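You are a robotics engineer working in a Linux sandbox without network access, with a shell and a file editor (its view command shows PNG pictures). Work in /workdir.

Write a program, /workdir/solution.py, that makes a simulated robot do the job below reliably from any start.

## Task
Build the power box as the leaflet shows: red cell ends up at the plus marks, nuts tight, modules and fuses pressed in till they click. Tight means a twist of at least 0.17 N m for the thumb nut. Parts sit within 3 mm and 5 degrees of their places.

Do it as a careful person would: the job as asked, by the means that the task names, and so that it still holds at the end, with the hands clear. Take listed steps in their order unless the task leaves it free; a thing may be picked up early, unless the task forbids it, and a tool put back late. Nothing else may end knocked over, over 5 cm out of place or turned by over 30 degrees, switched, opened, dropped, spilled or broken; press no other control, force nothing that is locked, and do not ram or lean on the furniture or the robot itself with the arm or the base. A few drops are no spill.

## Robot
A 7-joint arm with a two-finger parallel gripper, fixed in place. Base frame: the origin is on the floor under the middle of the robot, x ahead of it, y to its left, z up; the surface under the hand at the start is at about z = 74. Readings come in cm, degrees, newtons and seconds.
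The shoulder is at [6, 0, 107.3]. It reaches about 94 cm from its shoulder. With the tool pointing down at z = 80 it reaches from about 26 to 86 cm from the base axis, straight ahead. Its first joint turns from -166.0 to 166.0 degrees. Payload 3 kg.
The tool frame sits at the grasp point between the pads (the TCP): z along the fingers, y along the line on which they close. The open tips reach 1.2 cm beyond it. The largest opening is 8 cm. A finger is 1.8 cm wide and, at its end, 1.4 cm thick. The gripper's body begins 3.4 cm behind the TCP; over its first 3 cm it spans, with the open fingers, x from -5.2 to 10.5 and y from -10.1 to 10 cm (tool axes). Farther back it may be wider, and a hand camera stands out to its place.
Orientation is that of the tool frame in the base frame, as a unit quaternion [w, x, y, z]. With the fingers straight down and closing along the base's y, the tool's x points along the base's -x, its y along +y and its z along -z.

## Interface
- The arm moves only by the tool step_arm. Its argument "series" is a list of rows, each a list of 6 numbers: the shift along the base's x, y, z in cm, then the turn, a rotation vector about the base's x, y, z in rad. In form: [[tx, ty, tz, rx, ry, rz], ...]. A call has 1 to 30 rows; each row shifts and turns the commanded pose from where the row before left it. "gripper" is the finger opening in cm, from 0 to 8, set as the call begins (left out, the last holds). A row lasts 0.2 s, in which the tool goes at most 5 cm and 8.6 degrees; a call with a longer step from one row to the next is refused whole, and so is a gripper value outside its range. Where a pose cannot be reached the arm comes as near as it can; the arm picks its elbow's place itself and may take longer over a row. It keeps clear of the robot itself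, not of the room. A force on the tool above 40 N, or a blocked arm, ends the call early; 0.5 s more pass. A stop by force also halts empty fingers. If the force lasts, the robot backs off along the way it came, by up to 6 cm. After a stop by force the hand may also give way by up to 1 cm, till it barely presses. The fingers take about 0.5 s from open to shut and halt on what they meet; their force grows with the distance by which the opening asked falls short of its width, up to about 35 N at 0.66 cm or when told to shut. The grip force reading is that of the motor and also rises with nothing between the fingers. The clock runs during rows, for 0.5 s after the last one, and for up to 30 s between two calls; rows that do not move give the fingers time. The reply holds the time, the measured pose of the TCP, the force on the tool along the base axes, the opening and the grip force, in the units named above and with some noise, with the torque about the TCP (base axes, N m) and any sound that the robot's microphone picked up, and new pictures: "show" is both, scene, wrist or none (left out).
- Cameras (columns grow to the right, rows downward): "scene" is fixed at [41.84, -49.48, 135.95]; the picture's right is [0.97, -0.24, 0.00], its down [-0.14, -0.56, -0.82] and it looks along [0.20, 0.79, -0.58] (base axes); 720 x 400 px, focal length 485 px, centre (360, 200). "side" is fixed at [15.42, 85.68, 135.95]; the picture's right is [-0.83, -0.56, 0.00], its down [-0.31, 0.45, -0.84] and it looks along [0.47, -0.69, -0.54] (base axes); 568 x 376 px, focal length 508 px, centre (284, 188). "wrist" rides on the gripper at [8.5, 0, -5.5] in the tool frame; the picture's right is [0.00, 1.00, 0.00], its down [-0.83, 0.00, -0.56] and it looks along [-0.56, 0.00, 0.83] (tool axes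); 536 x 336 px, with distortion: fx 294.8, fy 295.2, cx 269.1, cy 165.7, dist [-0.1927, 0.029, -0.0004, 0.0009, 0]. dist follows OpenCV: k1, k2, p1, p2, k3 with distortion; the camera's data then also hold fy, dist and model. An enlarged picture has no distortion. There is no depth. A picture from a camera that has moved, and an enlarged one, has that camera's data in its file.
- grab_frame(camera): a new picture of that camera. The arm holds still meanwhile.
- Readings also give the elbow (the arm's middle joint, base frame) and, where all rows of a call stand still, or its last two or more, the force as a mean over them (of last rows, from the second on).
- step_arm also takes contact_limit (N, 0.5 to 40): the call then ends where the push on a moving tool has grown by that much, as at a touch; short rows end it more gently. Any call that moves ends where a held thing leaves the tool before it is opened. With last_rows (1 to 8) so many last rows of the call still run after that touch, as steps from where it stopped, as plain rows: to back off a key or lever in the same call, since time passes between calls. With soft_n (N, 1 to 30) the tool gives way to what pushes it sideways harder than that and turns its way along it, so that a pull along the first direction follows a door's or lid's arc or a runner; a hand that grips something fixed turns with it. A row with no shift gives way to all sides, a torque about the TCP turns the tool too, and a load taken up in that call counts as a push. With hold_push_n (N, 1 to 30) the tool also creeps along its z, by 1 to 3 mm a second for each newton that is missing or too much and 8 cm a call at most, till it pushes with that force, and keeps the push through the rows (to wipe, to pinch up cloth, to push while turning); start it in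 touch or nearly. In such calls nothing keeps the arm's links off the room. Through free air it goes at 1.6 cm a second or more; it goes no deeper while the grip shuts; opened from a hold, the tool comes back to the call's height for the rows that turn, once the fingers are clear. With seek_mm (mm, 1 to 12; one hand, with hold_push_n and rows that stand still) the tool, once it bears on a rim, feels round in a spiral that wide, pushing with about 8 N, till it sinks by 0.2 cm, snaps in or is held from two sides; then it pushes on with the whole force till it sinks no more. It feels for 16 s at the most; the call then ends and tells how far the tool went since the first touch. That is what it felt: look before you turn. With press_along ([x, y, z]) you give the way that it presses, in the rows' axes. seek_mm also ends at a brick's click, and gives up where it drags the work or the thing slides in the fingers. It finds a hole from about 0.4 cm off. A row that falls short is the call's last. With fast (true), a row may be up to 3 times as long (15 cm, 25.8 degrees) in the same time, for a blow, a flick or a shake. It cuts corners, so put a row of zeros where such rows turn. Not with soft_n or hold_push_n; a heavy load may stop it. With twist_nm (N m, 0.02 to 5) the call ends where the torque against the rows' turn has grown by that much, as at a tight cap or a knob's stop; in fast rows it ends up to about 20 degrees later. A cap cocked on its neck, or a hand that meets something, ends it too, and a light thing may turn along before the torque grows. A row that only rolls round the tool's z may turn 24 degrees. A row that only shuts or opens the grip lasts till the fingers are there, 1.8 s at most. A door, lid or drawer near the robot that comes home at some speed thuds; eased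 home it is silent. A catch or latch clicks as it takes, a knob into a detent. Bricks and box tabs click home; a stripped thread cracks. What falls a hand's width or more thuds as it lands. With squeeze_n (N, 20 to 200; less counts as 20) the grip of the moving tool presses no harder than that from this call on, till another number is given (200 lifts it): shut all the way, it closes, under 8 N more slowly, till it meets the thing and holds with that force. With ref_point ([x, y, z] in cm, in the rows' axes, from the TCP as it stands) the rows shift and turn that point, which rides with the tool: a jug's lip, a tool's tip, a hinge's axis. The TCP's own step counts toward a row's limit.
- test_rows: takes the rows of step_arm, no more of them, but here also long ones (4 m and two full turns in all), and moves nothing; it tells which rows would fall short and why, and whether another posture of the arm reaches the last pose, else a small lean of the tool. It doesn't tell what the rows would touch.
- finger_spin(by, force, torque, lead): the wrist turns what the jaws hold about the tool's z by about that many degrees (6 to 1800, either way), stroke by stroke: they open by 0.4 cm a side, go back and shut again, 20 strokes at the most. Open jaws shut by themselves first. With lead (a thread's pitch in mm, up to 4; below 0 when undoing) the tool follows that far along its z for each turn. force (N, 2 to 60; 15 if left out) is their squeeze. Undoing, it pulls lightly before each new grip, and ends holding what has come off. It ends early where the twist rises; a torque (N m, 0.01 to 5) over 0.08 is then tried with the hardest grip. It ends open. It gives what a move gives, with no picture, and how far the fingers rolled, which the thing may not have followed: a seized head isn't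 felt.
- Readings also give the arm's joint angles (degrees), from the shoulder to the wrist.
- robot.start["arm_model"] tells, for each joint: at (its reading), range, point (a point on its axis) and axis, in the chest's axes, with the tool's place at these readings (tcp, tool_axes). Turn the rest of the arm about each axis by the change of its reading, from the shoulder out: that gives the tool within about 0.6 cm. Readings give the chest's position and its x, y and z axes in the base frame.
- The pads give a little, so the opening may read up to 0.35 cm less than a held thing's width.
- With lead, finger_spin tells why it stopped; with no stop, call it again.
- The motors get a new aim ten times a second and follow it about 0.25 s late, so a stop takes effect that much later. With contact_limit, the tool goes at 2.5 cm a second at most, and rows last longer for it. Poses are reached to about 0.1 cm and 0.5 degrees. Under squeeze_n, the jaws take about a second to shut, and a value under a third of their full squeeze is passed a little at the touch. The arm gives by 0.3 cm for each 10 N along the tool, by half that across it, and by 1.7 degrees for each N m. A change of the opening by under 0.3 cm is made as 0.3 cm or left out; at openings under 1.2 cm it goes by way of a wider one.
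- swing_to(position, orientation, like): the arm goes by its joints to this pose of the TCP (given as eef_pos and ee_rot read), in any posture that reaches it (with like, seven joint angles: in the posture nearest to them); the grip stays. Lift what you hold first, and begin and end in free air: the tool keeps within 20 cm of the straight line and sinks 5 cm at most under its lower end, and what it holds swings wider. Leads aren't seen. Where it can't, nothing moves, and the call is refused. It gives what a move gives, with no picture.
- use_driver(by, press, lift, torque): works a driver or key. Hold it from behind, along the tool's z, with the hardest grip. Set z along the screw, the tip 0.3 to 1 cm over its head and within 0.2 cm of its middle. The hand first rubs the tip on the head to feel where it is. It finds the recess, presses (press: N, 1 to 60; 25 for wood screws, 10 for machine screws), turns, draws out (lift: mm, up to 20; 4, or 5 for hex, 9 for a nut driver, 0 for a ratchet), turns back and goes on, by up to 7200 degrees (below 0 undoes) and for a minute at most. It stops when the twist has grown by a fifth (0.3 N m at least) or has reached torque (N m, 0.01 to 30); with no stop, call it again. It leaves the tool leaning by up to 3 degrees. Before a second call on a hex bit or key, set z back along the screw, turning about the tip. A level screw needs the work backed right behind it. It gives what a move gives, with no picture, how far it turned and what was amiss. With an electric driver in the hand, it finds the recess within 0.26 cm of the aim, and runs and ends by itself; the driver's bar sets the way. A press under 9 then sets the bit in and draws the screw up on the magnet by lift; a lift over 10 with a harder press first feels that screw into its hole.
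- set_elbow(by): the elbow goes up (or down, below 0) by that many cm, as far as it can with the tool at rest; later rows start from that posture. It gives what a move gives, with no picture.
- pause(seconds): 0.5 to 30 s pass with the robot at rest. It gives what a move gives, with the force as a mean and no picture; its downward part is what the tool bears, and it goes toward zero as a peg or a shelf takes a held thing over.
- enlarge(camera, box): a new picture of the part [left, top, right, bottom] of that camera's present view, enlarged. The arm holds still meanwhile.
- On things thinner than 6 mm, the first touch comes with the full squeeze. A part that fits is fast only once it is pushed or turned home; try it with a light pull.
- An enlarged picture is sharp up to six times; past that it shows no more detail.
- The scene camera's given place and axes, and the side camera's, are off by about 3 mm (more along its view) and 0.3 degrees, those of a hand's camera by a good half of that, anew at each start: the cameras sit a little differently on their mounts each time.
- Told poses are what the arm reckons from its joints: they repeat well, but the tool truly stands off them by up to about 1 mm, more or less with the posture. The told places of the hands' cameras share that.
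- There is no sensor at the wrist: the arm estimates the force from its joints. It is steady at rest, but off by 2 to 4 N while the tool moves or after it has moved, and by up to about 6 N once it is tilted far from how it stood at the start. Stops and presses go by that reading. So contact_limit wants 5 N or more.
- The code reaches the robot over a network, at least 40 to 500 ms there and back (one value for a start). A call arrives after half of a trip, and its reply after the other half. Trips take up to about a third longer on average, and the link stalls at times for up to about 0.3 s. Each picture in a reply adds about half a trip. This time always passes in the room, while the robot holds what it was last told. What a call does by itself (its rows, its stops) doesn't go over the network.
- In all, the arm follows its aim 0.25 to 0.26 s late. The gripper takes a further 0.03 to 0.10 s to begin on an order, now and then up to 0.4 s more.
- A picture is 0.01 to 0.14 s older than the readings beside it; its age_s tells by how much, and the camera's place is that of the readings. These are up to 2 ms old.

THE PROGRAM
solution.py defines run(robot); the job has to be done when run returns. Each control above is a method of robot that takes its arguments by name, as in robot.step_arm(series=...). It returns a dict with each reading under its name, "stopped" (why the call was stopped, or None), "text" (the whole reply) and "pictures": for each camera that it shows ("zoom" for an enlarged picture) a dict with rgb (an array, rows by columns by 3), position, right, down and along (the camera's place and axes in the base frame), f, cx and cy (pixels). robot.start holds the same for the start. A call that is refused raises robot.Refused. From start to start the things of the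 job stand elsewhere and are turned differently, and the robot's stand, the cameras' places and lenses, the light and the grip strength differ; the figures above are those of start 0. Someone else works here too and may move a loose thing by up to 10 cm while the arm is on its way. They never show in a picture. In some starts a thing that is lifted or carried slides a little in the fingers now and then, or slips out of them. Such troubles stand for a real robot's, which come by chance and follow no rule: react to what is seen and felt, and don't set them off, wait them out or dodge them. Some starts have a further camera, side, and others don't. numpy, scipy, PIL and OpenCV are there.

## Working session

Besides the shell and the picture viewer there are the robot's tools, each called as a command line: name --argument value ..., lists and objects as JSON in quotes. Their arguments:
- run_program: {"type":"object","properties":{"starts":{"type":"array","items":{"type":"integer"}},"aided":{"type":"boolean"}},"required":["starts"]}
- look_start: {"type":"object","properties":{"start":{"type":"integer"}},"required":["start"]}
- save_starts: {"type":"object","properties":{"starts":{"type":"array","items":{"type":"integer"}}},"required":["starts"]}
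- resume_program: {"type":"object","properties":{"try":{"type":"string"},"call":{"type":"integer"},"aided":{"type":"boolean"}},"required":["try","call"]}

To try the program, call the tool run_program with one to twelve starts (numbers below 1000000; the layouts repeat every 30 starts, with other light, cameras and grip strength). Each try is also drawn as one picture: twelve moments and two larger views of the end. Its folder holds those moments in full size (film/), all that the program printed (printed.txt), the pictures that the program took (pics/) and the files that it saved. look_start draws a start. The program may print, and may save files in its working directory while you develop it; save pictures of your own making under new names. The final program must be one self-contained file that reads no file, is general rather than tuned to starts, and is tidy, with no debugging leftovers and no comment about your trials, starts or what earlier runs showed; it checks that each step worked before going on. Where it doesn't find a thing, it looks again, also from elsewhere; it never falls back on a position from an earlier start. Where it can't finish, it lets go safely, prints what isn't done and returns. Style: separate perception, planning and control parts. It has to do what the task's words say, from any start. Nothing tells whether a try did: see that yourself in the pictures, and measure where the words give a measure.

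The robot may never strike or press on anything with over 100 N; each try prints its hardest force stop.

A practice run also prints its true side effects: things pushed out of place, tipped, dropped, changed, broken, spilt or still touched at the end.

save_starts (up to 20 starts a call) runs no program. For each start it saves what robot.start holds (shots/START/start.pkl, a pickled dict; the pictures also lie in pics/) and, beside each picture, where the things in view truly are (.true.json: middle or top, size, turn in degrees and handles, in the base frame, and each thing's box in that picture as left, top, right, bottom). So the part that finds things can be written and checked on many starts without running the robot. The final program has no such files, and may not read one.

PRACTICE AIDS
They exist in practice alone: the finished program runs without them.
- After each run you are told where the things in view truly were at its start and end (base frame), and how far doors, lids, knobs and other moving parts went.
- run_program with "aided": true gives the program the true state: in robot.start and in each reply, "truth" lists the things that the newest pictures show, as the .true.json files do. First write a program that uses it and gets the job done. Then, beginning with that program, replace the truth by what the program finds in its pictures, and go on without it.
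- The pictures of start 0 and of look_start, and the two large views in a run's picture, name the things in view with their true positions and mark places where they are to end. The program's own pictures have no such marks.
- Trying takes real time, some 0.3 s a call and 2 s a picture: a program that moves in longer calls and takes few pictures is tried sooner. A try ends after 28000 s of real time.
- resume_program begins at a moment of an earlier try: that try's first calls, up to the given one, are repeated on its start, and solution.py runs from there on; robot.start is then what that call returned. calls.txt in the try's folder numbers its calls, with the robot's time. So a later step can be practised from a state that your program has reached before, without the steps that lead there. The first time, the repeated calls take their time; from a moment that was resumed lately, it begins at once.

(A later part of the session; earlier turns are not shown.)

```bash
cd /workdir; cat src/45_scene.py src/47_checks.py src/50_kinematics.py src/55_room.py
```

```text
# ======================================================================================
# Perception: what is known of the scene
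# ======================================================================================

class Part:
    """A thing with its pose. 'seat' is its pose in the case's frame once it is built in."""

    def __init__(self, kind, where):
        self.kind, self.pose, self.seat, self.sharpness = kind, where, None, 0.0

    @property
    def body(self):
        return self.kind.solids, self.pose

    @property
    def middle(self):
        return apply(self.pose, self.kind.middle)

    @property
    def upright(self):
        return self.pose[2, 2] > 0.9

    def surroundings(self, factor):
        """The corners of a box that is larger than the part by a factor."""
        return self.middle + factor * (apply(self.pose, self.kind.corners) - self.middle)


def settled(view, kind, where, others, reach=0.4):
    """A resting thing's pose fitted to its edges, and their support."""
    turning = 8.0 if kind.period or abs(where[2, 2]) < 0.9 else 1e-3
    return fit(view, kind.solids, where, (0.6, 0.6, 1e-3, 1e-3, 1e-3, turning), others, reach)


class Scene:
    """The things on the table, kept up to date from the pictures."""

    def __init__(self, table):
        self.table, self.parts, self.case = table, [], Part(CASE, np.eye(4))
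        self.footprints, self.vanished = [], []

    def of(self, kind):
        return [part for part in self.parts if part.kind is kind]

    def loose(self, kind):
        return [part for part in self.of(kind) if part.seat is None]

    def missing(self):
        return [kind for kind in KINDS if len(self.of(kind)) < kind.count]

    def on_table(self, spots):
        """Which spots lie between the places where things have been seen to rest."""
        sides = ConvexHull(np.array(self.footprints)).equations
        return (spots @ sides[:, :2].T + sides[:, 2]).max(1) < 2.0

    def forget(self, part):
        self.parts.remove(part)
        self.vanished.append(part.middle)

    def hidden_share(self, part, eye):
        """The share of a part that other things hide from a point."""
        points, hidden = apply(part.pose, part.kind.skin[::5]), False
        for other in self.parts:
            local = inverse(other.pose)
            for solid in other.kind.body if other is not part else ():
                hidden = hidden | (solid.entry(apply(local, eye), (points - eye) @ other.pose[:3, :3]) < 1.0)
        return np.mean(hidden)

    def place_case(self, where):
        self.case.pose = where
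        for part in self.parts:
            if part.seat is not None:
                part.pose = where @ part.seat

    def build_in(self, part):
        part.seat = inverse(self.case.pose) @ part.pose

    def bodies(self, view, but=None):
        """The bodies that may show in a view, with the fingers."""
        bodies = [view.fingers]
        for part in self.parts:
            pixels = view.project(apply(part.pose, part.kind.corners))
            if part is not but and (pixels.max(0) > 0).all() and (pixels.min(0) < view.size).all():
                bodies.append(part.body)
        return bodies

    def grounds(self, kind, rest):
        """The levels on which a thing may rest, each with the thing under it, or None for the table."""
        bases = self.of(CASE) + self.of(HOLDER) if kind in GRIPS else []
        in_slot = kind in FUSES and rest[2, 2] > 0.9
        heights = [DECK if base.kind is CASE else HOLDER_FLOOR if in_slot else HOLDER_TOP for base in bases]
        return [(self.table + height, base) for height, base in zip([0.0] + heights, [None] + bases)]

    def base_under(self, point):
        for base in self.of(CASE) + self.of(HOLDER):
            if (np.abs(apply(inverse(base.pose), point)[:2]) < base.kind.corners.max(0)[:2]).all():
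                return base
        return None

    def has_room_for(self, kind, where):
        """Whether a thing could lie there without being inside a known one."""
        points, base = apply(where, kind.points[::4]), self.base_under(apply(where, kind.middle))
        return all(solid.distance(apply(inverse(part.pose), points)).min() > -0.45 for part in self.parts
                   if part is not base and np.linalg.norm(part.middle - points[0]) < part.kind.radius + 2 * kind.radius
                   for solid in part.kind.body)

    def suspects(self, view, width, family, pixel):
        """The kinds that a patch of colour may belong to."""
        spot = view.on_level(pixel, self.table + 1.0)
        large = [kind for kind in LARGE_KINDS if not self.of(kind) and FAMILIES[family] == "yellow"]
        small = [kind for kind in KINDS if kind not in LARGE_KINDS and family in kind.families and width < 2.5 * kind.radius]
        return large + (small if view.scale(spot) > 6.0 and np.linalg.norm(spot[:2]) < 100.0 else [])

    def identify(self, evidence, width, family, pixel):
        """The thing that best accounts for a patch of colour, or None."""
        view, guesses = evidence.view, []
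        for kind in self.suspects(view, width, family, pixel):
            for rest in kind.rests:
                for level, base in self.grounds(kind, rest):
                    if base is None or base in [self.base_under(view.on_level(pixel, level + up)) for up in (0.0, 2.0)]:
                        usual = level < self.table + 1.0 and (kind is CELL or rest is kind.rests[0] or kind in FUSES and rest is kind.rests[2])
                        guesses += [(score, kind, where, usual) for score, where in evidence.guesses(kind, rest, level, family, pixel)
                                    if self.base_under(apply(where, kind.middle)) is base]
        guesses.sort(key=lambda guess: -guess[0] * (1.15 if guess[3] else 1.0))
        others, rated, fits = self.bodies(view), [], 0
        for score, kind, where, usual in guesses[:16]:
            quality, share = evidence.match(kind, where)
            if fits == 7 or rated and score < 0.75 * rated[0][1]:
                break
            if (quality > (0.15 if usual else 0.45) and share > (0.25 if kind in LARGE_KINDS else 0.55 if usual else 0.8)
                    and evidence.clutter(kind, where) < 0.4 and self.has_room_for(kind, where)):
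                if kind is USB and where[2, 2] > 0.9:
                    where = sockets_matched(view, fit(view, USB.body, where, (0.5, 0.5) + (1e-3,) * 4, others)[0])
                where, support = settled(view, kind, where, others, 0.3 + 0.04 * kind.radius)
                blades = 0.25 * blade_evidence(view, where, others) if kind in FUSES else 0.0
                fits += 1
                if support > (0.3 if kind is LEAFLET else 0.55 if usual else 0.65):
                    rated.append((score / guesses[0][0] + support + blades + 0.15 * usual, score, Part(kind, where)))
                self.log.append((kind.name, where, score, quality, share, support, blades, evidence.clutter(kind, where)))
        return max(rated, key=lambda entry: entry[0])[2] if rated else None

    def refit_case(self, view):
        """Corrects the case's pose from a close view; says whether it is still there."""
        where, support = fit(view, CASE.solids, self.case.pose, (0.15, 0.15, 1e-3, 1e-3, 1e-3, 0.4), self.bodies(view, self.case), 0.3)
        LOG.append(('case', (where, support)))
        if support > 0.5:
            self.place_case(where)
        return support > 0.5

    def confirm(self, evidence, part):
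        """Checks a known thing against a picture and refines its pose. None where too little of it shows."""
        view, others = evidence.view, self.bodies(evidence.view, part)
        evidence.discount(others)
        quality, share = evidence.match(part.kind, part.pose)
        sharpness = view.scale(part.middle) * share
        if share < (0.25 if part.kind in LARGE_KINDS else 0.7) or sharpness < 6.0 and part.kind not in LARGE_KINDS:
            return None
        finer = sharpness > min(0.8 * part.sharpness, 12.0)
        if quality > 0.5 and not finer:
            return True
        where, support = settled(view, part.kind, part.pose, others)
        quality = evidence.match(part.kind, where)[0]
        self.log.append(('confirm ' + part.kind.name, where, 0, quality, share, support, 0, 0))
        if support > (0.3 if part.kind is LEAFLET else 0.6) and quality > 0.0:
            if finer or apart(where, part.pose)[0] > 0.3:
                part.pose, part.sharpness = where, sharpness
            self.footprints += list(apply(where, part.kind.corners[::7])[:, :2]) * (part.kind is not LEAFLET)
            return True
        return False if finer or quality < 0.0 else None

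    def update(self, view, doubted=None):
        """Takes in a picture: drops what is no longer in its place and adds what is new."""
        evidence = Evidence(view, self.table)
        self.log = []
        for part in [p for p in self.parts if p.seat is None]:
            if part is doubted or self.confirm(evidence, part) is False:
                self.forget(part)
            self.place_case(self.case.pose)
        evidence.discount(self.bodies(view))
        tried = []
        for width, family, pixel in evidence.anchors()[:80]:
            spot = view.on_level(pixel, self.table)
            if not evidence.unexplained(family, pixel) or any(f == family and np.linalg.norm(s - spot) < 2.5 for f, s in tried):
                continue
            tried.append((family, spot))
            part = self.identify(evidence, width, family, pixel)
            if part:
                if part.kind is CASE:
                    self.place_case(part.pose)
                    part = self.case
                part.sharpness = view.scale(part.middle) * evidence.match(part.kind, part.pose)[1]
                self.parts.append(part)
                evidence.discount(self.bodies(view))


# ======================================================================================
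# Perception: close looks at the work
# ======================================================================================

def plus_wells(views, case):
    """For each post, the well beside it whose mark is the red plus."""
    grid = np.mgrid[-0.4:0.4:5j, -0.4:0.4:5j].reshape(2, -1).T

    def redness(view, x, y):
        pixels = view.project(apply(case, np.c_[grid + (x, y), np.full(len(grid), DECK)]))
        red, green, _ = sample(view.rgb, pixels[None])[0].T
        return np.mean((red - green) / (red + green + 1.0))

    sides = [np.median([redness(view, x, 5.1) - redness(view, x, -5.1) for view in views]) for x in POST_X]
    return [(x, y) for x, y in WELLS if y * sides[POST_X.index(x)] > 0]


def held_pose(view, kind, expected, tool, others):
    """The pose of a part between the fingers, where it may have slid and turned; and its edges' support."""
    axes = tool[:3, :3]
    best = fit(view, kind.solids, expected, (0.1, 0.03, 0.04, 0.3, 1.0, 0.5), others, 0.3, axes)
    LOG.append(('tight', best))
    if best[1] < 0.85:
        guesses = [nudged(tool, np.r_[axes @ (x, 0, z), axes @ (0, np.radians(angle), 0)]) @ inverse(tool) @ expected
                   for x, z, angle in ((0, 0, 0), (0.3, 0.3, 0), (-0.3, 0.3, 0), (0, 0.2, 6), (0, 0.2, -6))]
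        slid = max((fit(view, kind.solids, guess, (0.3, 0.03, 0.2, 0.3, 5.0, 0.5), others, 0.4, axes) for guess in guesses),
                   key=lambda result: result[1])
        LOG.append(('slid', slid))
        if slid[1] > best[1] + 0.1:
            best = slid
    return best


def seated_pose(view, kind, place, heights, others):
    """The pose of a part that is in its place but may stand proud or be turned; and its edges' support."""
    freedom = (0.05, 0.05, 0.5, 0.5, 0.5, 5.0 if kind.period else 1e-3)
    return max((fit(view, kind.solids, raised(place, height), freedom, others, 0.3) for height in heights),
               key=lambda result: result[1])

# ======================================================================================
# Planning: the arm's joints
# ======================================================================================

DOWNWARD = pose(rotation=np.diag([-1.0, 1.0, -1.0]))


def aimed(yaw, pitch=0.0):
    """The tool pointing down, turned by yaw; a positive pitch lowers the camera's side."""
    return turn(Z, yaw) @ turn(Y, -pitch) @ DOWNWARD


class Kinematics:
    """Predicts the joint angles with which the arm holds a pose or follows a path."""

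    def __init__(self, model, chest):
        self.home = np.array(model["at"], float)
        self.low, self.high = np.array(model["range"], float).T
        self.points = np.array(model["point"], float) + chest
        self.axes = np.array([unit(a) for a in model["axis"]])
        self.cross = np.array([np.cross(np.eye(3), a) for a in self.axes])
        self.squared = self.cross @ self.cross
        self.tool = pose(np.add(model["tcp"], chest), Rotation.from_matrix(np.array(model["tool_axes"]).T).as_matrix())

    def chain(self, joints):
        """The tool's pose, and a point on each joint's axis and that axis."""
        angles = np.radians(joints - self.home)[:, None, None]
        turns = np.eye(3) + np.sin(angles) * self.cross + (1 - np.cos(angles)) * self.squared
        rotation, offset, points, axes = np.eye(3), np.zeros(3), np.empty((7, 3)), np.empty((7, 3))
        for i in range(7):
            points[i], axes[i] = rotation @ self.points[i] + offset, rotation @ self.axes[i]
            rotation = rotation @ turns[i]
            offset = points[i] - rotation @ self.points[i]
        return pose(offset, rotation) @ self.tool, points, axes

    def margin(self, joints):
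        """Degrees to the nearest joint limit; a nearly straight elbow counts as one."""
        return min((joints - self.low).min(), (self.high - joints).min(), joints[3] - 30.0)

    def solve(self, goal, joints, rounds=6, relax=False):
        """Joint angles for a pose by the least change; with relax the elbow seeks an easy place."""
        for left in range(rounds, 0, -1):
            tool, points, axes = self.chain(joints)
            error = difference(tool, goal) * (0.01, 0.01, 0.01, 0.3, 0.3, 0.3)
            size = np.linalg.norm(error)
            if size < 3e-4 and not (relax and left > rounds / 3):
                return joints
            slopes = np.vstack([0.01 * np.cross(axes, tool[:3, 3] - points).T, 0.3 * axes.T])
            solver = slopes.T @ np.linalg.inv(slopes @ slopes.T + 1e-4 * np.eye(6))
            step = np.degrees(solver @ error) * min(1.0, 0.12 / max(size, 1e-9))
            if relax and left > rounds / 3:
                pull = np.clip(self.low + 35 - joints, 0, None) - np.clip(joints - self.high + 35, 0, None)
                pull[2] -= 0.5 * joints[2]
                pull[4] -= 0.1 * joints[4]
                step += np.clip(pull - solver @ (slopes @ pull), -10, 10)
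            joints = np.clip(joints + np.clip(step, -25, 25), self.low, self.high)
        return None

    def posture(self, goal):
        """An easy posture for a pose, clear of the joint limits, or None."""
        wrist = goal[:3, 3] - 21.0 * goal[:3, 2]
        level = turn(np.cross(goal[:3, 2], -Z) + 1e-9 * X, angle_between(goal[:3, 2], -Z)) @ goal
        roll = heading(wrist) - heading(-level[:3, 0])
        middle = (self.low[6] + self.high[6]) / 2
        seed = np.array([heading(wrist), 15.0, 0.0, 115.0, 0.0, 50.0, middle + wrapped(roll - middle)])
        joints = self.solve(goal, np.clip(seed, self.low, self.high), 24, relax=True)
        return joints if joints is not None and self.margin(joints) > 6.0 else None

    def follow(self, path, joints):
        """The joint angles along a path of poses, or None where the arm would not get through."""
        track = []
        for goal in path:
            before, joints = joints, self.solve(goal, joints)
            if joints is None or self.margin(joints) < min(3.0, self.margin(before)) or np.abs(joints - before).max() > 35:
                return None
            track.append(joints)
        return track

    def wrist_balls(self, joints):
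        """Balls (centre, radius) that cover the wrist and the forearm."""
        tool, points, axes = self.chain(joints)
        wrist, forearm, side = points[5], axes[4], axes[5]
        return [(tool[:3, 3] - 21.5 * tool[:3, 2], 6.2), (wrist - 1.0 * side, 6.0), (wrist + 6.5 * side, 6.5),
                (wrist - 10 * forearm + 7 * side, 6.5), (wrist - 20 * forearm + 3 * side, 8.0)]

# ======================================================================================
# Planning: free space
# ======================================================================================

HAND_POINTS = surface_points(HAND, 0.7)
HAND_POINTS = HAND_POINTS[HAND_POINTS[:, 2] > -16.0]
FINGER_POINTS = surface_points(finger_solids(0.0)[2:], 0.22)
BALL_POINTS = np.array([unit(v) for v in itertools.product((-2, -1, 0, 1, 2), (-2, -1, 0, 1, 2), (-2, -1, 0)) if any(v)])


def finger_points(gap):
    one = FINGER_POINTS + (0.0, gap / 2, 0.0)
    return np.vstack([one, one * (1, -1, 1)])


class Room:
    """Maps of how high things stand on the table, each widened by one of the margins."""

    STEP, LOW, HIGH = 0.125, np.array([15.0, -85.0]), np.array([125.0, 95.0])
    MARGINS = (0.125, 0.25, 0.5, 1.0, 1.75)

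    def __init__(self, parts, table):
        self.table = table
        self.shape = ((self.HIGH - self.LOW) / self.STEP).astype(int)
        height = np.zeros(self.shape, np.float32)
        for part in parts:
            for solid in part.kind.body:
                self.add(height, solid, part.pose)
        self.maps, done = [], 0
        for margin in self.MARGINS:
            for done in range(done + 1, round(margin / self.STEP) + 1):
                height = cv2.dilate(height, cv2.getStructuringElement(cv2.MORPH_RECT if done % 2 else cv2.MORPH_CROSS, (3, 3)))
            self.maps.append(height + np.float32(margin))

    def cells(self, points):
        return np.clip(((points[:, :2] - self.LOW) / self.STEP + 0.5).astype(int), 0, self.shape - 1)

    def add(self, height, solid, where):
        cells = self.cells(apply(where, solid.vertices))
        window = tuple(slice(a, b + 1) for a, b in zip(cells.min(0), cells.max(0)))
        grid = np.mgrid[window].reshape(2, -1).T * self.STEP + self.LOW
        sky = np.r_[grid.mean(0), 1e4]
        rays = np.c_[grid - sky[:2], np.full(len(grid), -sky[2])]
        top = sky[2] * (1 - solid.entry(apply(inverse(where), sky), rays @ where[:3, :3]))
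        height[window] = np.maximum(height[window], top.reshape(height[window].shape))

    def margin(self, points):
        """The widest margin that the points keep from every thing."""
        cells = self.cells(points)
        flat = cells[:, 0] * self.shape[1] + cells[:, 1]
        for margin, heights in zip(self.MARGINS[::-1], self.maps[::-1]):
            if (heights.ravel()[flat] < points[:, 2]).all():
                return margin
        return 0.0

    def clearance(self, tool, gap):
        """The fingers' margin from things; the rest of the hand has to keep twice as much."""
        fingers, hand = apply(tool, finger_points(gap)), apply(tool, HAND_POINTS)
        if fingers[:, 2].min() < self.table + 0.05 or hand[:, 2].min() < self.table + 0.4:
            return 0.0
        wide = self.margin(hand)
        return min(self.margin(fingers), wide if wide > 1.5 else wide / 2) if wide > 0.3 else 0.0

    def takes_wrist(self, balls):
        points = np.vstack([centre + radius * BALL_POINTS for centre, radius in balls])
        return points[:, 2].min() > self.table + 1.0 and self.margin(points) >= 1.0

    def open_ground(self, spots):
        """How far each spot lies from the nearest thing."""
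        free = cv2.distanceTransform((self.maps[0] < self.table).astype(np.uint8), cv2.DIST_L2, 5)
        return free[tuple(self.cells(spots).T)] * self.STEP
```

```bash
cd /workdir; cat src/60_transfers.py src/65_steps.py
```

```text
# ======================================================================================
# Planning: grasps and transfers
# ======================================================================================

AROUND = [turn(Z, a)[:3, 0] for a in range(0, 180, 15)]

# For each kind: the axes on which the fingers may close, its width there, and the heights on
# its own z at which the middle of the pads may lie.
GRIPS = {
    CELL: [(AROUND, 3.2, (0.7, 1.2, 3.5, 5.8, 6.3)), ([Z], 7.0, (3.5,))],
    LINK: [([X], 1.8, (0.9,)), ([Y], 2.8, (1.25,))],
    PLATE: [([Y], 3.6, (0.5,)), ([Z], 1.0, (0.5,))],
    NUT: [(AROUND, 2.45, (1.15,))],
    USB: [(AROUND, 3.6, (3.5,))],
    LAMP: [(AROUND, 3.6, (3.5,))],
    **{fuse: [([X], 0.9, (3.0,)), ([Y], 2.9, (3.05,)), ([Z], 3.4, (1.7,))] for fuse in FUSES},
}
UPRIGHT_ONLY, SLIGHT_TILTS, ALL_TILTS = (0,), (0, -12, 12, -24, 24), (0, -12, 12, -24, 24, 30, -36, -42, -48)
SAFE_HEIGHT = 20.0               # of the TCP over the table, for swings
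FINGER_ROOM = 0.15               # between the lowest corner of a finger and the table


class Grasp:
    """A pose of the tool round a part, with the part's width and the opening to come in with."""

    def __init__(self, tool, hold, width, opening, cost=0.0, joints=None):
        self.tool, self.hold, self.width, self.opening = tool, hold, width, opening
        self.cost, self.joints = cost, joints


class Transfer:
    """A grasp, the pose that the part is to get, and the posture and path for the way there."""

    def __init__(self, grasp, target, joints, path):
        self.grasp, self.target, self.joints, self.path = grasp, target, joints, path


class Drag:
    """The pose and posture in which the shut finger tips touch a part's top, and the step to slide it by."""

    def __init__(self, tool, joints, step):
        self.tool, self.joints, self.step = tool, joints, step


def pitch_of(tool):
    return np.degrees(np.arctan2(-tool[2, 0], -tool[2, 2]))


def yaw_of(tool):
    return heading(tool[:3, 1]) - 90.0


def tightness(clearance):
    return 1.0 / clearance


def grasps(kind, where, room, tilts):
    """The grasps of a part at a pose that keep clear of the table and of other things."""
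    found = []
    for axes, width, heights in GRIPS[kind]:
        level = [axis for axis in (where[:3, :3] @ a for a in axes) if abs(axis[2]) < 0.135]
        for axis, side, pitch, height in itertools.product(level, (-90, 90), tilts, heights):
            tool = pose(apply(where, height * Z), aimed(heading(axis) + side, pitch)[:3, :3]) @ shift(z=-PAD_MIDDLE)
            tool = raised(tool, max(0.0, room.table + FINGER_ROOM - apply(tool, FINGER_POINTS)[:, 2].min()))
            hold = inverse(where) @ tool
            if apply(inverse(hold), kind.corners)[:, 2].min() < -2.9:
                continue
            options = [(tightness(min(room.clearance(tool, width + slack), slack / 2) + 1e-6), -slack)
                       for slack in (2.0, 1.2, 0.8) if width + slack <= 8.0]
            cost, slack = min(options)
            if cost < 5.0:
                lever = np.linalg.norm((apply(where, kind.middle) - tool[:3, 3])[:2])
                found.append(Grasp(tool, hold, width, width - slack, cost + 0.3 * lever))
    return found


class Planner:
    """Finds transfers that the arm can make without touching anything on the way."""

    def __init__(self, kinematics):
        self.kinematics = kinematics

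    def roll(self, tool):
        """The last joint's angle, roughly, and the tool's yaw unwrapped to go with it."""
        bearing = heading(tool[:3, 3] - 21.0 * tool[:3, 2])
        middle = (self.kinematics.low[6] + self.kinematics.high[6]) / 2
        off = wrapped(bearing - yaw_of(tool) - middle)
        return off, bearing - middle - off

    def strain(self, tool):
        """A cost for poses near the end of the wrist's roll, and for leaning ones."""
        return max(0.0, abs(self.roll(tool)[0]) - 110.0) / 15.0 + (pitch_of(tool) / 35.0) ** 2

    def level_path(self, start, end, level):
        """Up from one pose to a level, across with the wrist turning, and down to another."""
        a, b = [np.r_[t[:2, 3], self.roll(t)[1], pitch_of(t)] for t in (start, end)]
        count = int(max(1, np.ceil(np.linalg.norm(b[:2] - a[:2]) / 3.0), np.ceil(np.linalg.norm(b[2:] - a[2:]) / 7.0)))
        across = [shift(x, y, level) @ aimed(yaw, pitch) for x, y, yaw, pitch in np.linspace(a, b, count + 1)]
        return between(start, across[0], 2.0, 7.0), across[1:], between(across[-1], end, 3.0, 7.0)

    def carry(self, kind, hold, width, start, end, room):
        """The lowest path on which the hand and the part in it clear all things."""
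        load = apply(inverse(hold), kind.points[::3])
        for level in max(start[2, 3] + 2.0, end[2, 3]) + np.arange(0.0, 16.0, 1.0):
            up, across, down = self.level_path(start, end, level)
            way = [p for a, b in zip([up[-1]] + across, across) for p in between(a, b, 1.6, 7.5)]
            if all(room.clearance(p, width) >= 0.5 and room.margin(apply(p, load)) >= 0.5
                   and apply(p, load)[:, 2].min() > room.table + 0.8 for p in way):
                return up + across + down
        return None

    def passes(self, path, joints, room):
        track = self.kinematics.follow(path, joints)
        return (track is not None and min(map(self.kinematics.margin, track)) > 6.0
                and all(room.takes_wrist(self.kinematics.wrist_balls(q)) for q in track[::3] + track[-1:]))

    def transfer(self, kind, options, targets, room, rise, most_tilt=65.0):
        """The cheapest feasible transfer by one of the grasps to one of the poses of the part.

        The path ends with the part 'rise' above its target.
        """
        targets, known, ranked = np.array(targets), {}, []
        for grasp in options:
            places = targets @ grasp.hold
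            fitting = (np.abs(places[:, 2, 1]) < 0.06) & (-places[:, 2, 2] > np.cos(np.radians(most_tilt)))
            for target, place in zip(targets[fitting], places[fitting]):
                key = tuple(np.r_[place[:3, 3] * 10, place[:3, :3].ravel() * 30, grasp.width * 10].round())
                if key not in known:
                    known[key] = room.clearance(place, grasp.width + 0.6)
                if known[key] > 0.0:
                    spin = abs(self.roll(place)[0] - self.roll(grasp.tool)[0])
                    cost = grasp.cost + 0.5 * tightness(known[key]) + self.strain(grasp.tool) + self.strain(place) + spin / 150.0
                    ranked.append((cost, len(ranked), grasp, target, place))
        postures, tried = {grasp: grasp.joints for grasp in options if grasp.joints is not None}, 0
        for _, _, grasp, target, place in sorted(ranked):
            for key, goal in ((grasp, grasp.tool), (place.round(1).tobytes(), place)):
                if key not in postures:
                    postures[key] = self.kinematics.posture(goal)
                if postures[key] is None:
                    break
            else:
                hover = raised(place, rise)
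                path = self.carry(kind, grasp.hold, grasp.width, grasp.tool, hover, room)
                if path and self.passes(path + between(hover, place, 3.0, 7.0), postures[grasp], room):
                    return Transfer(grasp, target, postures[grasp], path)
                tried += 1
                if tried == 25:
                    break
        return None

    def swings_clear(self, start, end, gap, room):
        """Whether the hand stays well away from things while the joints turn evenly."""
        for joints in np.linspace(start, end, int(np.abs(end - start).max() / 6.0) + 2)[1:-1]:
            tool = raised(self.kinematics.chain(joints)[0], -1.5)
            if room.clearance(tool, gap) < 1.5 or not room.takes_wrist(self.kinematics.wrist_balls(joints)):
                return False
        return True

    def easy_posture(self, tool, gap, room, least):
        """A posture for a pose in which the hand keeps a clearance and the arm has room to move."""
        if room.clearance(tool, gap) < least:
            return None
        joints = self.kinematics.posture(tool)
        if joints is None or self.kinematics.margin(joints) < 10.0 or not room.takes_wrist(self.kinematics.wrist_balls(joints)):
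            return None
        return joints

    def viewpoints(self, target, distance, room, turns, pitches):
        """Tool poses and postures from which the camera sees a point over the fingers; one for each turn."""
        for yaw in turns:
            for pitch in pitches:
                tool = aimed(0.5 * heading(target) + yaw, pitch)
                camera = tool @ MOUNT
                sight = unit(camera[:3, :3] @ (0.0, -0.14, 1.0))
                reach = max(distance, (room.table + SAFE_HEIGHT + camera[2, 3] - target[2]) / -sight[2])
                tool[:3, 3] = target - reach * sight - camera[:3, 3]
                joints = self.easy_posture(tool, 8.0, room, 1.75)
                if joints is not None:
                    yield tool, joints
                    break

    def touch(self, top, room, step=np.zeros(3)):
        """A way to set the shut finger tips on a point and slide them by a step; upright where that is in reach."""
        yaws = sorted(range(-120, 121, 15), key=abs)
        for tilts, least in itertools.product((SLIGHT_TILTS[:1], SLIGHT_TILTS[1:]), (1.0, 0.5, 0.25)):
            for pitch, yaw in itertools.product(tilts, yaws):
                tool = pose(top, aimed(heading(top) + 45.0 + yaw, pitch)[:3, :3]) @ shift(z=-TIP)
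                way = between(tool, shift(*step) @ tool, 1.0, 7.0)
                if all(room.clearance(p, 0.0) >= least for p in way):
                    joints = self.easy_posture(tool, 0.0, room, least)
                    if joints is not None and self.passes(way, joints, room):
                        return Drag(tool, joints, step)
        return None


# ======================================================================================
# Planning: the build, and the way of each part to its seat
# ======================================================================================

class Seat:
    """Where a part belongs, in the case's frame.

    The hand brings it from 'rise' above to 'proud' above that place; there it drops in, or is pressed or screwed.
    """

    def __init__(self, name, kind, place, proud, rise):
        self.name, self.kind, self.place, self.proud, self.rise = name, kind, place, proud, rise
        self.rest = kind.rests[0 if place[2, 2] > 0 else 1]

    def targets(self, case):
        return [case @ shift(z=self.proud) @ self.place @ turn(Z, yaw) for yaw in range(0, 360, self.kind.period or 15)]


def build_steps(plus_wells):
    """The leaflet's steps in their order; within a step the order is free."""
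    cell_top = WELL_FLOOR + CELL_LENGTH
    plate_bottom = cell_top + LINK_HEIGHT
    cells = [Seat("a cell with its red end up", CELL, shift(*well, WELL_FLOOR), 0.7, 3.2) if well in plus_wells else
             Seat("a cell with its red end down", CELL, shift(*well, cell_top) @ UPSIDE_DOWN, 0.7, 3.2) for well in WELLS]
    return [cells,
            [Seat("a copper link", LINK, shift(x, 0, cell_top), 0.0, 4.0) for x in POST_X],
            [Seat("the clamp plate", PLATE, shift(np.mean(POST_X), 0, plate_bottom), 0.0, 2.7)],
            [Seat("a thumb nut", NUT, shift(x, 0, plate_bottom + PLATE_HEIGHT), 0.6, 1.2) for x in POST_X],
            [Seat("the " + kind.name, kind, shift(*MODULE_HOLES[kind.name], DECK - MODULE_STEM), 1.15, 2.8) for kind in (USB, LAMP)],
            [Seat("the " + kind.name, kind, shift(*FUSE_SLOTS[kind.name], 2.5), 0.6, 2.3) for kind in FUSES]]


def quarter_turns(where, rest):
    """How many quarter turns of its own z lie between a part's pose and a way of resting."""
    return round(abs(np.degrees(np.arccos(np.clip(where[2, 2], -1, 1)) - np.arccos(np.clip(rest[2, 2], -1, 1)))) / 90)


class Strategy:
    """Chooses the next transfer: to the seat, or first to a free spot to turn the part or make room."""

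    STAGING_RISE = 1.5

    def __init__(self, planner, scene):
        self.planner, self.scene = planner, scene

    def room(self, *without):
        return Room([part for part in self.scene.parts if part not in without], self.scene.table)

    def spots(self, room, near, kind):
        """Free places on the table between the things, the best first."""
        grid = np.mgrid[40:76:2.0, -60:70:2.0].reshape(2, -1).T
        away, free = np.linalg.norm(grid, axis=1), room.open_ground(grid)
        cost = 0.08 * np.linalg.norm(grid - near[:2], axis=1) + 0.05 * np.abs(away - 60.0) - np.minimum(free - kind.radius, 5.0)
        fitting = self.scene.on_table(grid) & (away > 45.0) & (away < 74.0) & (free > kind.radius + 1.0)
        chosen = []
        for spot in grid[fitting][np.argsort(cost[fitting])]:
            if len(chosen) < 6 and all(np.linalg.norm(spot - other) > 7.0 for other in chosen):
                chosen.append(spot)
        return chosen

    def at_spot(self, spot, rest, yaws=range(0, 360, 15)):
        return [shift(*spot, self.scene.table) @ turn(Z, yaw) @ rest for yaw in yaws]

    def to_seat(self, seat, where, room):
        for tilts in (UPRIGHT_ONLY, SLIGHT_TILTS) if quarter_turns(where, seat.rest) == 0 else ():
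            options = grasps(seat.kind, where, room, tilts)
            found = self.planner.transfer(seat.kind, options, seat.targets(self.scene.case.pose), room, seat.rise, 26.0)
            if found:
                return found
        return None

    def to_turn(self, seat, where, room, spots):
        """A transfer that sets the part down a quarter turn nearer to the way it has to sit."""
        kind, left = seat.kind, quarter_turns(where, seat.rest)
        options = grasps(kind, where, room, ALL_TILTS)
        rests = [rest @ turn(Z, roll) for rest in kind.rests if quarter_turns(rest, seat.rest) == left - 1
                 for roll in (range(0, 360, 180 if kind.period else 15) if abs(rest[2, 2]) < 0.5 else (0,))]
        for spot in spots if options and rests else ():
            found = self.planner.transfer(kind, options, [t for rest in rests for t in self.at_spot(spot, rest)], room, self.STAGING_RISE)
            if found:
                return found
        return None

    def to_open_ground(self, kind, where, room, spots, useful=lambda target, spot: True):
        """A transfer that sets the part down elsewhere as it lies, at a pose that is of use."""
        options = grasps(kind, where, room, ALL_TILTS)
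        rest = shift(z=-apply(where, kind.corners)[:, 2].min()) @ shift(*-apply(where, kind.middle)[:2]) @ where
        for spot in spots if options else ():
            yaws = list(range(0, 360, 30))
            while yaws:
                targets = self.at_spot(spot, rest, yaws)
                found = self.planner.transfer(kind, options, targets, room, self.STAGING_RISE)
                if found is None:
                    break
                if useful(found.target, spot):
                    return found
                yaws.pop(int(np.argmin([apart(found.target, target)[1] for target in targets])))
        return None

    def by_hand(self, seat, where, room):
        """A part's next transfer, and whether that ends at the seat."""
        found = self.to_seat(seat, where, room)
        if found:
            return found, True
        spots = self.spots(room, where[:3, 3], seat.kind)
        found = self.to_turn(seat, where, room, spots)
        if found is None:
            found = self.to_open_ground(seat.kind, where, room, spots[:3],
                                        lambda target, spot: self.to_seat(seat, target, room) or self.to_turn(seat, target, room, [spot]))
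        return found, False

    def drag_clear(self, part, seat, room):
        """A slide over the table that brings a low part to where it can be picked up, or at least into the open."""
        top = np.r_[part.middle[:2], apply(part.pose, part.kind.corners)[:, 2].max()]
        if top[2] > self.scene.table + 3.3:
            return None
        body = part.middle + (apply(part.pose, part.kind.points) - part.middle) * (0.9, 0.9, 1.0)
        ways = [part.pose[:3, 2], -part.pose[:3, 2]] if part.kind is CELL else [turn(Z, a)[:3, 0] for a in range(0, 360, 15)]
        steps = []
        for way in ways:
            for length in np.arange(1.0, 12.5):
                end = (top + length * way)[None, :2]
                if room.margin(body + length * way + 0.6 * Z) < min(0.25 * (length - 1), 0.5) + 0.01 or not self.scene.on_table(end)[0]:
                    break
                if length % 3 == 0:
                    steps.append((0.25 * length + 0.1 * np.linalg.norm(end) - min(room.open_ground(end)[0], 11.0), length * way))
        drags = []
        for _, step in sorted(steps, key=lambda entry: entry[0])[:12]:
            drag = self.planner.touch(top, room, step)
            if drag and self.by_hand(seat, shift(*step) @ part.pose, room)[0]:
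                return drag
            drags += [drag] if drag else []
        return drags[0] if drags else None

    def next_move(self, part, seat):
        """The part to move now, its transfer or drag, and whether that ends at the seat."""
        found, home = self.by_hand(seat, part.pose, self.room(part))
        if found:
            return part, found, home
        others = [p for p in self.scene.parts if p is not part and p.seat is None and p.kind in GRIPS]
        for other in sorted(others, key=lambda p: np.linalg.norm(p.middle - part.middle))[:3]:
            if self.by_hand(seat, part.pose, self.room(part, other))[0]:
                room = self.room(other)
                spots = [s for s in self.spots(room, other.middle, other.kind) if np.linalg.norm(s - part.middle[:2]) > 14.0]
                found = self.to_open_ground(other.kind, other.pose, room, spots)
                if found:
                    return other, found, False
        found = self.drag_clear(part, seat, self.room(part))
        if found is None:
            raise Trouble(f"the hand cannot get at the {part.kind.name}")
        return part, found, False
```

```bash
cd /workdir; cat src/70_arm.py src/75_lookout.py src/80_hand.py
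```

```text
# ======================================================================================
# Control: the arm, the gripper and the wrist camera
# ======================================================================================

STILL = [0.0] * 6


class Arm:
    """Drives the robot and keeps its latest readings. Moves start from the measured pose."""

    def __init__(self, robot):
        self.robot = robot
        self.kinematics = Kinematics(robot.start["arm_model"], np.array(robot.start["chest position"]))
        self.lens = robot.start["pictures"]["wrist"]
        self.frame = np.array(self.lens["rgb"].shape[1::-1])
        self.gain, self.mounting, self.clicks = None, np.eye(4), 0
        self.read(robot.start)

    def read(self, reply):
        w, x, y, z = reply["ee_rot"]
        self.tool = pose(reply["eef_pos"], Rotation.from_quat([x, y, z, w]).as_matrix())
        self.joints = np.array(reply["joint angles"], float)
        self.gap, self.force = reply["finger_gap"], np.array(reply["ft_force"], float)
        self.stopped, self.text = reply["stopped"], reply["text"]
        self.clicks += any(line.startswith("heard") and ("snap" in line or "click" in line) for line in self.text.splitlines())

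    def steps(self, rows, **options):
        """Runs rows of shifts and turns; says whether they all ran."""
        for first in range(0, len(rows), 30):
            self.read(self.robot.step_arm(series=[[float(v) for v in row] for row in rows[first:first + 30]], **options))
            if self.stopped:
                return False
        return True

    def follow(self, path, **options):
        """Goes through poses, in straight rows from each to the next."""
        poses = [self.tool]
        for goal in path:
            poses += between(poses[-1], goal, 4.5, 8.2)
        return self.steps([difference(a, b) for a, b in zip(poses, poses[1:])], **options)

    def move(self, goal, length=4.0, **options):
        return self.follow(between(self.tool, goal, length, 7.5), **options)

    def lower(self, goal, length, limit, slack, **options):
        """Moves to a pose till the tool bears on something; says whether it came within 'slack' of it.

        The force reading wanders, so a stop is believed only when a second try gets no farther.
        """
        left = np.inf
        while not self.move(goal, length, contact_limit=limit, **options) and apart(self.tool, goal)[0] > slack:
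            before, left = left, apart(self.tool, goal)[0]
            if left > before - 0.3:
                break
        return apart(self.tool, goal)[0] <= slack

    def swing(self, goal, joints):
        x, y, z, w = Rotation.from_matrix(goal[:3, :3]).as_quat().tolist()
        self.read(self.robot.swing_to(position=goal[:3, 3].tolist(), orientation=[w, x, y, z], like=joints.tolist()))
        if apart(self.tool, goal)[0] > 1.0:
            raise Trouble("the arm did not get to where it was sent")

    def grip(self, opening):
        self.steps([STILL] * (2 + int(abs(opening - self.gap) > 1.5)), gripper=float(np.clip(opening, 0.0, 8.0)))

    def spin(self, degrees, torque):
        """Screws down what the jaws hold; says whether the twist rose to the torque."""
        self.read(self.robot.finger_spin(by=degrees, force=15, torque=torque, lead=1.0))
        if "hold nothing" in self.text:
            raise Trouble("the nut is not between the fingers")
        return "rose to the torque" in self.text

    def lens_pixels(self, points):
        """Where points fall in the wrist camera's own, distorted picture."""
        local = apply(inverse(self.tool @ MOUNT @ self.mounting), points)
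        flat = np.clip(local[:, :2] / np.maximum(local[:, 2:], 0.5), -1.3, 1.3)
        squared = (flat ** 2).sum(1, keepdims=True)
        k1, k2 = self.lens["dist"][:2]
        return self.lens["f"] * flat * (1 + k1 * squared + k2 * squared ** 2) + (self.lens["cx"], self.lens["cy"])

    def picture(self, centre, width):
        """An enlarged wrist picture, 'width' pixels of the camera's own wide."""
        size = np.clip(width, self.frame[0] / 6, self.frame[0]) * self.frame / self.frame[0]
        low = np.clip(np.asarray(centre) - size / 2, 0, self.frame - size)
        picture = self.robot.enlarge(camera="wrist", box=[int(v) for v in np.r_[low, low + size]])["pictures"]["zoom"]
        if self.gain is None:
            self.gain = white_balance(picture["rgb"])
        return View(picture, self.gap, self.gain, self.mounting)

    def picture_of(self, points):
        """The most enlarged wrist picture that holds these points."""
        pixels = np.clip(self.lens_pixels(np.asarray(points, float)), 0, self.frame)
        low, high = pixels.min(0), pixels.max(0)
        return self.picture((low + high) / 2, ((high - low + 6) * self.frame[0] / self.frame).max())

    def picture_ahead(self):
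        """All that the wrist camera sees over the finger tips."""
        rows = self.lens_pixels(apply(self.tool, [(0.9, 0.0, TIP)]))[0, 1]
        return self.picture((self.frame[0] / 2, rows / 2), rows * self.frame[0] / self.frame[1])


# ======================================================================================
# Control: getting about and looking round
# ======================================================================================

class Lookout:
    """Takes the hand from place to place, high over the things, and keeps the scene up to date."""

    TURNS = (0, 50, -50, 100, -100, 25, -25, 75, -75)
    PITCHES = (-15, -5, 5, 15, 25, 35)

    def __init__(self, arm, planner, scene):
        self.arm, self.planner, self.scene = arm, planner, scene
        self.not_found = []

    def rise(self):
        left = self.scene.table + SAFE_HEIGHT - self.arm.tool[2, 3]
        if left > 0.5:
            self.arm.move(raised(self.arm.tool, left))

    def travel(self, goal, joints, gap=None):
        """Goes up, swings over to above a pose, and comes down to it gently. 'joints' is a posture near it."""
        arm, room = self.arm, Room(self.scene.parts, self.scene.table)
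        above = raised(goal, max(0.0, self.scene.table + SAFE_HEIGHT - goal[2, 3]))
        track = arm.kinematics.follow(between(arm.kinematics.chain(joints)[0], above, 3.0, 7.0), joints)
        if track is None:
            raise Trouble("the arm cannot come down there from above")
        self.rise()
        if not self.planner.swings_clear(arm.joints, track[-1], arm.gap, room):
            for end in (arm.tool, above):
                drawn_in = pose(np.r_[52.0 * unit(end[:2, 3]), self.scene.table + 34.0], aimed(yaw_of(end))[:3, :3])
                posture = arm.kinematics.posture(drawn_in)
                if posture is not None:
                    arm.swing(drawn_in, posture)
        arm.swing(above, track[-1])
        if gap is not None and not arm.lower(goal, 2.0, 12, 0.5, gripper=float(gap)):
            raise Trouble("the hand met something on its way down")

    def face(self, point, distance, first=0, part=None):
        """Turns the camera on a point, from the side from which a part there shows best."""
        room, found = Room(self.scene.parts, self.scene.table), []
        turns = np.roll(self.TURNS, -first)
        for tool, joints in self.planner.viewpoints(point, distance, room, turns, self.PITCHES):
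            found.append((self.scene.hidden_share(part, (tool @ MOUNT)[:3, 3]) if part else 0.0, tool, joints))
            if found[-1][0] < 0.08:
                break
        if found:
            self.travel(*min(found, key=lambda entry: round(entry[0], 1))[1:])
        return bool(found)

    def look_at(self, point, distance, first=0, part=None):
        if self.face(point, distance, first, part):
            self.scene.update(self.arm.picture_ahead())

    def examine(self, part, first):
        """Looks at a part and all round it; says whether it was found, near where it was."""
        self.look_at(part.middle, 26.0, first, part)
        if part in self.scene.parts and part.kind in [USB, NUT] + FUSES:
            self.scene.update(self.arm.picture_of(part.surroundings(2.2)), doubted=part)
        near = [p for p in self.scene.loose(part.kind) if np.linalg.norm(p.middle - part.middle) < 5.0]
        return min(near, key=lambda p: np.linalg.norm(p.middle - part.middle)) if near else None

    def find_case(self):
        for y, first in itertools.product((10.0, 45.0, -30.0), (0, 1)):
            if self.face(np.array([68.0, y, self.scene.table]), 50.0, first):
                self.scene.update(self.arm.picture(self.arm.frame / 2, self.arm.frame[0]))
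            if self.scene.of(CASE) and self.scene.of(LEAFLET):
                break
        if not self.scene.of(CASE):
            raise Trouble("the case is nowhere to be seen")

    def calibrate(self):
        """Finds how the camera sits on the hand and how high the table is; returns the plus wells."""
        arm, scene, pads, views = self.arm, self.scene, [], []
        arm.grip(2.0)
        for first in (0, 3, 4):
            if self.face(scene.case.middle - 1.3 * Z, 30.0, first):
                views.append(arm.picture_of(apply(scene.case.pose, CASE.body[1].vertices * (1.1, 1.15, 1.0))))
                if len(pads) < 2:
                    pads.append((arm.picture_of(apply(arm.tool, [(1.2, y, z) for y in (-3.2, 3.2) for z in (-0.8, 1.6)])), arm.gap))
        if not views:
            raise Trouble("the case is out of reach")
        start = settled(views[0], CASE, scene.case.pose, scene.bodies(views[0], scene.case), 0.8)[0]
        arm.mounting, case, support = calibrate(pads, [(view, scene.bodies(view, scene.case)) for view in views], start)
        LOG.append(('calibrated', (case, support)))
        for part in scene.parts:
            part.pose = raised(part.pose, case[2, 3] - scene.table)
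        scene.table = case[2, 3]
        scene.place_case(case)
        return plus_wells(views, case)

    def search(self, needed):
        """Looks for the missing things: first where any vanished, then all over the table, then from other sides."""
        scene = self.scene
        tiles = [np.array([x, scene.case.middle[1] + y, scene.table]) for x, y in
                 ((76, 0), (76, 33), (48, 33), (48, 0), (48, -33), (76, -33))]
        looks = [(point, 36.0, 0) for point in scene.vanished[::-1][:2]] + [(tile, 41.0, 0) for tile in tiles]
        looks += [(point, 30.0, side) for point in scene.vanished[::-1][:2] for side in (3, 4)]
        looks += [(tile + (3.0 * side, 9.0 * side, 0), 36.0, 1 + (side < 0)) for side in (1, -1) for tile in tiles]
        for point, distance, first in looks:
            if all(kind in self.not_found and kind not in needed for kind in scene.missing()):
                break
            self.look_at(point, distance, first)
        scene.vanished, self.not_found = [], scene.missing()
        if CASE in self.not_found:
            self.find_case()


# ======================================================================================
# Control: handling the parts
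# ======================================================================================

NUT_TORQUE = 0.35                # N m; twice what counts as tight
MOST_PUSH = 34.0                 # N


class Hand:
    """Picks parts up, sets them down, and fits them into the case."""

    def __init__(self, arm, planner, scene, lookout):
        self.arm, self.planner, self.scene, self.lookout = arm, planner, scene, lookout
        self.part, self.hold, self.width = None, None, 0.0

    def room(self, part):
        return Room([p for p in self.scene.parts if p is not part], self.scene.table)

    def approach(self, part, tool, joints, gap):
        """Hovers over a part and checks its pose; returns the tool's pose corrected to it."""
        arm, planned = self.arm, part.pose
        hover = raised(tool @ shift(z=-3.0), 3.0)
        if self.room(None).clearance(hover, gap) < 0.5:
            hover = raised(tool, 6.0)
        self.lookout.travel(hover, joints, gap)
        self.scene.update(arm.picture_of(part.surroundings(1.7)))
        goal = part.pose @ inverse(planned) @ tool
        far, wide = apart(tool, goal)
        if part not in self.scene.parts or far > 0.7 or wide > 10.0:
            raise Trouble(f"the {part.kind.name} is not where it was")
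        return goal

    def pick(self, part, transfer):
        arm, grasp = self.arm, transfer.grasp
        goal = self.approach(part, grasp.tool, transfer.joints, grasp.opening)
        if not (arm.lower(raised(goal, 2.5), 1.0, 10, 0.5) and arm.lower(goal, 0.5, 8, 0.25)):
            raise Trouble(f"the fingers met something beside the {part.kind.name}")
        arm.grip(0.0)
        if not -0.5 < arm.gap - grasp.width < 0.2:
            arm.grip(grasp.opening)
            self.scene.forget(part)
            raise Trouble(f"the fingers did not close on the {part.kind.name} as they should")
        self.part, self.width = part, arm.gap
        self.hold = pose(grasp.hold[:3, 3], grasp.hold[:3, :3]) @ shift(*difference(goal, arm.tool)[:3] @ goal[:3, :3] * (1, 0, 1))

    def check_grip(self):
        """Keeps the held part's pose up to date, or gives the part up for lost."""
        part = self.part
        if "left the tool" in self.arm.text or self.arm.gap < self.width - 0.45:
            self.scene.forget(part)
            self.scene.vanished.append(np.r_[self.arm.tool[:2, 3], self.scene.table + 2.0])
            self.part = None
            raise Trouble(f"the {part.kind.name} slipped out of the fingers")
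        part.pose = self.arm.tool @ inverse(self.hold)

    def carry(self, path):
        level = max(p[2, 3] for p in path)
        across = max(i for i, p in enumerate(path) if p[2, 3] > level - 0.01) + 1
        done = self.arm.follow(path[:across])
        self.check_grip()
        if done and level > path[-1][2, 3] + 0.05:
            self.arm.lower(path[-1], 1.0, 12, 0.4)
            self.check_grip()
        if apart(self.arm.tool, path[-1])[0] > 0.8:
            raise Trouble(f"the {self.part.kind.name} was stopped on its way")

    def measure_hold(self, also=()):
        """Sees how the part sits in the fingers; returns the picture, which holds the other points too."""
        part = self.part
        view = self.arm.picture_of(np.vstack([part.surroundings(1.25), *also]))
        part.pose, support = held_pose(view, part.kind, part.pose, self.arm.tool, self.scene.bodies(view, part))
        self.hold = inverse(part.pose) @ self.arm.tool
        return view

    def release(self):
        self.arm.grip(self.arm.gap + 0.7)
        self.part = None

    def set_down(self, target):
        arm, part = self.arm, self.part
        self.measure_hold()
        goal = target @ self.hold
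        lowest = apply(goal, finger_points(arm.gap))[:, 2].min() - self.scene.table
        goal = raised(goal, max(0.0, 0.05 - lowest))
        arm.move(raised(goal, 0.9))
        touched = arm.lower(raised(goal, -0.4), 0.12, 5, 0.75)
        self.check_grip()
        if not touched:
            raise Trouble(f"the {part.kind.name} met something above the table")
        self.release()
        part.pose, part.sharpness = target, 0.0
        arm.move(raised(arm.tool, 3.0), 1.0)

    def put_aside(self, strategy):
        """Sets the held part down on a free spot."""
        arm, part = self.arm, self.part
        self.lookout.rise()
        self.check_grip()
        rest = min((rest @ turn(Z, roll) for rest in part.kind.rests for roll in range(0, 360, 15)),
                   key=lambda rest: angle_between(rest[2, :3], part.pose[2, :3]))
        room, grasp = self.room(part), Grasp(arm.tool, self.hold, self.width, self.width, joints=arm.joints)
        for spot in strategy.spots(room, part.middle, part.kind):
            transfer = self.planner.transfer(part.kind, [grasp], strategy.at_spot(spot, rest), room, Strategy.STAGING_RISE, 75.0)
            if transfer:
                self.carry(transfer.path)
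                return self.set_down(transfer.target)
        raise Trouble(f"there is no room to set the {part.kind.name} down")

    def drag(self, part, drag):
        """Slides a part over the table under the shut finger tips."""
        arm = self.arm
        goal = self.approach(part, drag.tool, drag.joints, 0.0)
        arm.lower(raised(goal, 0.7), 1.0, 8, 0.3)
        arm.lower(raised(goal, -0.4), 0.12, 5, 0.75)
        if abs(arm.tool[2, 3] - goal[2, 3]) > 0.35:
            raise Trouble(f"the finger tips did not find the top of the {part.kind.name}")
        arm.move(shift(*drag.step) @ arm.tool, 0.5, hold_push_n=6, press_along=[0, 0, -1])
        part.pose, part.sharpness = shift(*drag.step) @ part.pose, 0.0
        arm.move(raised(arm.tool, 3.0), 1.0)

    def ease_in(self, goal, seat):
        """Lowers the held part into its seat, feeling for the way in where it catches."""
        arm, slack = self.arm, 0.3
        limit = 5 if seat.kind is NUT else 10
        arm.follow(between(raised(goal, arm.tool[2, 3] - goal[2, 3] - 0.1), raised(goal, -0.15), 0.25, 7.0), contact_limit=limit)
        for feel in (False, True, False, True):
            self.check_grip()
            if arm.tool[2, 3] < goal[2, 3] + slack:
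                break
            if feel:
                arm.steps([STILL] * 3, hold_push_n=8, seek_mm=4, press_along=[0, 0, -1])
            else:
                arm.move(raised(arm.tool, goal[2, 3] - 0.15 - arm.tool[2, 3]), 0.25, contact_limit=limit + 2)
        self.check_grip()
        return arm.tool[2, 3] < goal[2, 3] + slack

    def insert(self, seat, local):
        """Brings the held part from above its seat to a pose in the case's frame."""
        arm, scene, part = self.arm, self.scene, self.part
        for _ in range(2):
            around = apply(scene.case.pose, [(local[0, 3] + x, local[1, 3] + y, DECK) for x in (-4, 4) for y in (-4, 4)])
            if not scene.refit_case(self.measure_hold([around])):
                raise Trouble("the case is not where it was")
            goal = scene.case.pose @ local @ self.hold
            if self.ease_in(goal, seat):
                return
            arm.move(raised(arm.tool, goal[2, 3] + seat.rise - arm.tool[2, 3]), 0.5)
            self.check_grip()
        raise Trouble(f"{seat.name} does not go in")

    def inspect(self, part, seat, place):
        """How far a part stands proud of its place in the case's frame, and how far it is turned."""
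        arm, scene = self.arm, self.scene
        arm.move(raised(arm.tool, max(0.0, part.middle[2] + 6.5 - arm.tool[2, 3])))
        around = apply(scene.case.pose, [(place[0, 3] + x, place[1, 3] + y, DECK) for x in (-3, 3) for y in (-3, 3)])
        view = arm.picture_of(np.vstack([part.surroundings(1.4), around]))
        scene.refit_case(view)
        where, support = seated_pose(view, part.kind, scene.case.pose @ place, {0.0, seat.proud}, scene.bodies(view, part))
        LOG.append(('seated', (where, support)))
        if support < 0.4:
            scene.forget(part)
            raise Trouble(f"{seat.name} is not in its place")
        part.pose = where
        scene.build_in(part)
        error = difference(scene.case.pose @ place, where)
        return error[2], abs(np.degrees(error[5]))

    def press(self, part, place, most):
        """Presses a part down with the shut finger tips; returns how far it then stands proud."""
        arm, kind = self.arm, part.kind
        top = apply(self.scene.case.pose @ place, kind.corners)
        top = np.r_[(top.min(0) + top.max(0))[:2] / 2, top[:, 2].max()]
        touch = self.planner.touch(top, self.room(part))
        if touch is None:
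            raise Trouble(f"the hand cannot press on the {kind.name}")
        self.lookout.travel(raised(touch.tool, 2.2), touch.joints, 0.0)
        idle, clicks = arm.force, arm.clicks
        arm.move(raised(touch.tool, -0.4), 0.15, contact_limit=6)
        for _ in range(24):
            push, proud = arm.force - idle, arm.tool[2, 3] - touch.tool[2, 3]
            if push[2] > most or proud < -0.5 or proud < 0.15 and push[2] > (12.0 if arm.clicks > clicks else min(most, 28.0)):
                break
            arm.steps([np.r_[0.008 * push[:2], -0.22, 0, 0, 0]])
        proud = arm.tool[2, 3] - touch.tool[2, 3]
        LOG.append(('pressed', (proud, push, arm.clicks - clicks)))
        arm.move(raised(arm.tool, 4.5))
        return proud

    def screw_down(self):
        """Spins the held nut down its post till it is tight."""
        self.part = None
        return any(self.arm.spin(900, NUT_TORQUE) for _ in range(5))

    def fit(self, seat, local):
        """Fits the held part from above its seat, lets go, and makes sure that it is home."""
        scene, part = self.scene, self.part
        place = raised(local, -seat.proud)
        self.insert(seat, local)
        tight = self.screw_down() if part.kind is NUT else self.release()
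        part.pose = scene.case.pose @ place
        scene.build_in(part)
        try:
            self.drive_home(part, seat, place, tight)
        except Trouble:
            part.seat = None
            raise
        part.pose = scene.case.pose @ place
        scene.build_in(part)

    def drive_home(self, part, seat, place, tight):
        proud, turned = (seat.proud, 0.0) if part.kind in FUSES else self.inspect(part, seat, place)
        if turned > 3.5:
            raise Trouble(f"{seat.name} is turned by {turned:.0f} degrees")
        if part.kind is NUT:
            if not tight or proud > 0.35:
                raise Trouble(f"{seat.name} did not run down its post")
        elif part.kind in [USB, LAMP] + FUSES:
            if not any(abs(self.press(part, place, MOST_PUSH)) < 0.25 for _ in range(2)):
                raise Trouble(f"{seat.name} does not click home")
        elif proud > 0.3 and abs(self.press(part, place, 15.0)) > 0.3:
            raise Trouble(f"{seat.name} does not go down")
```

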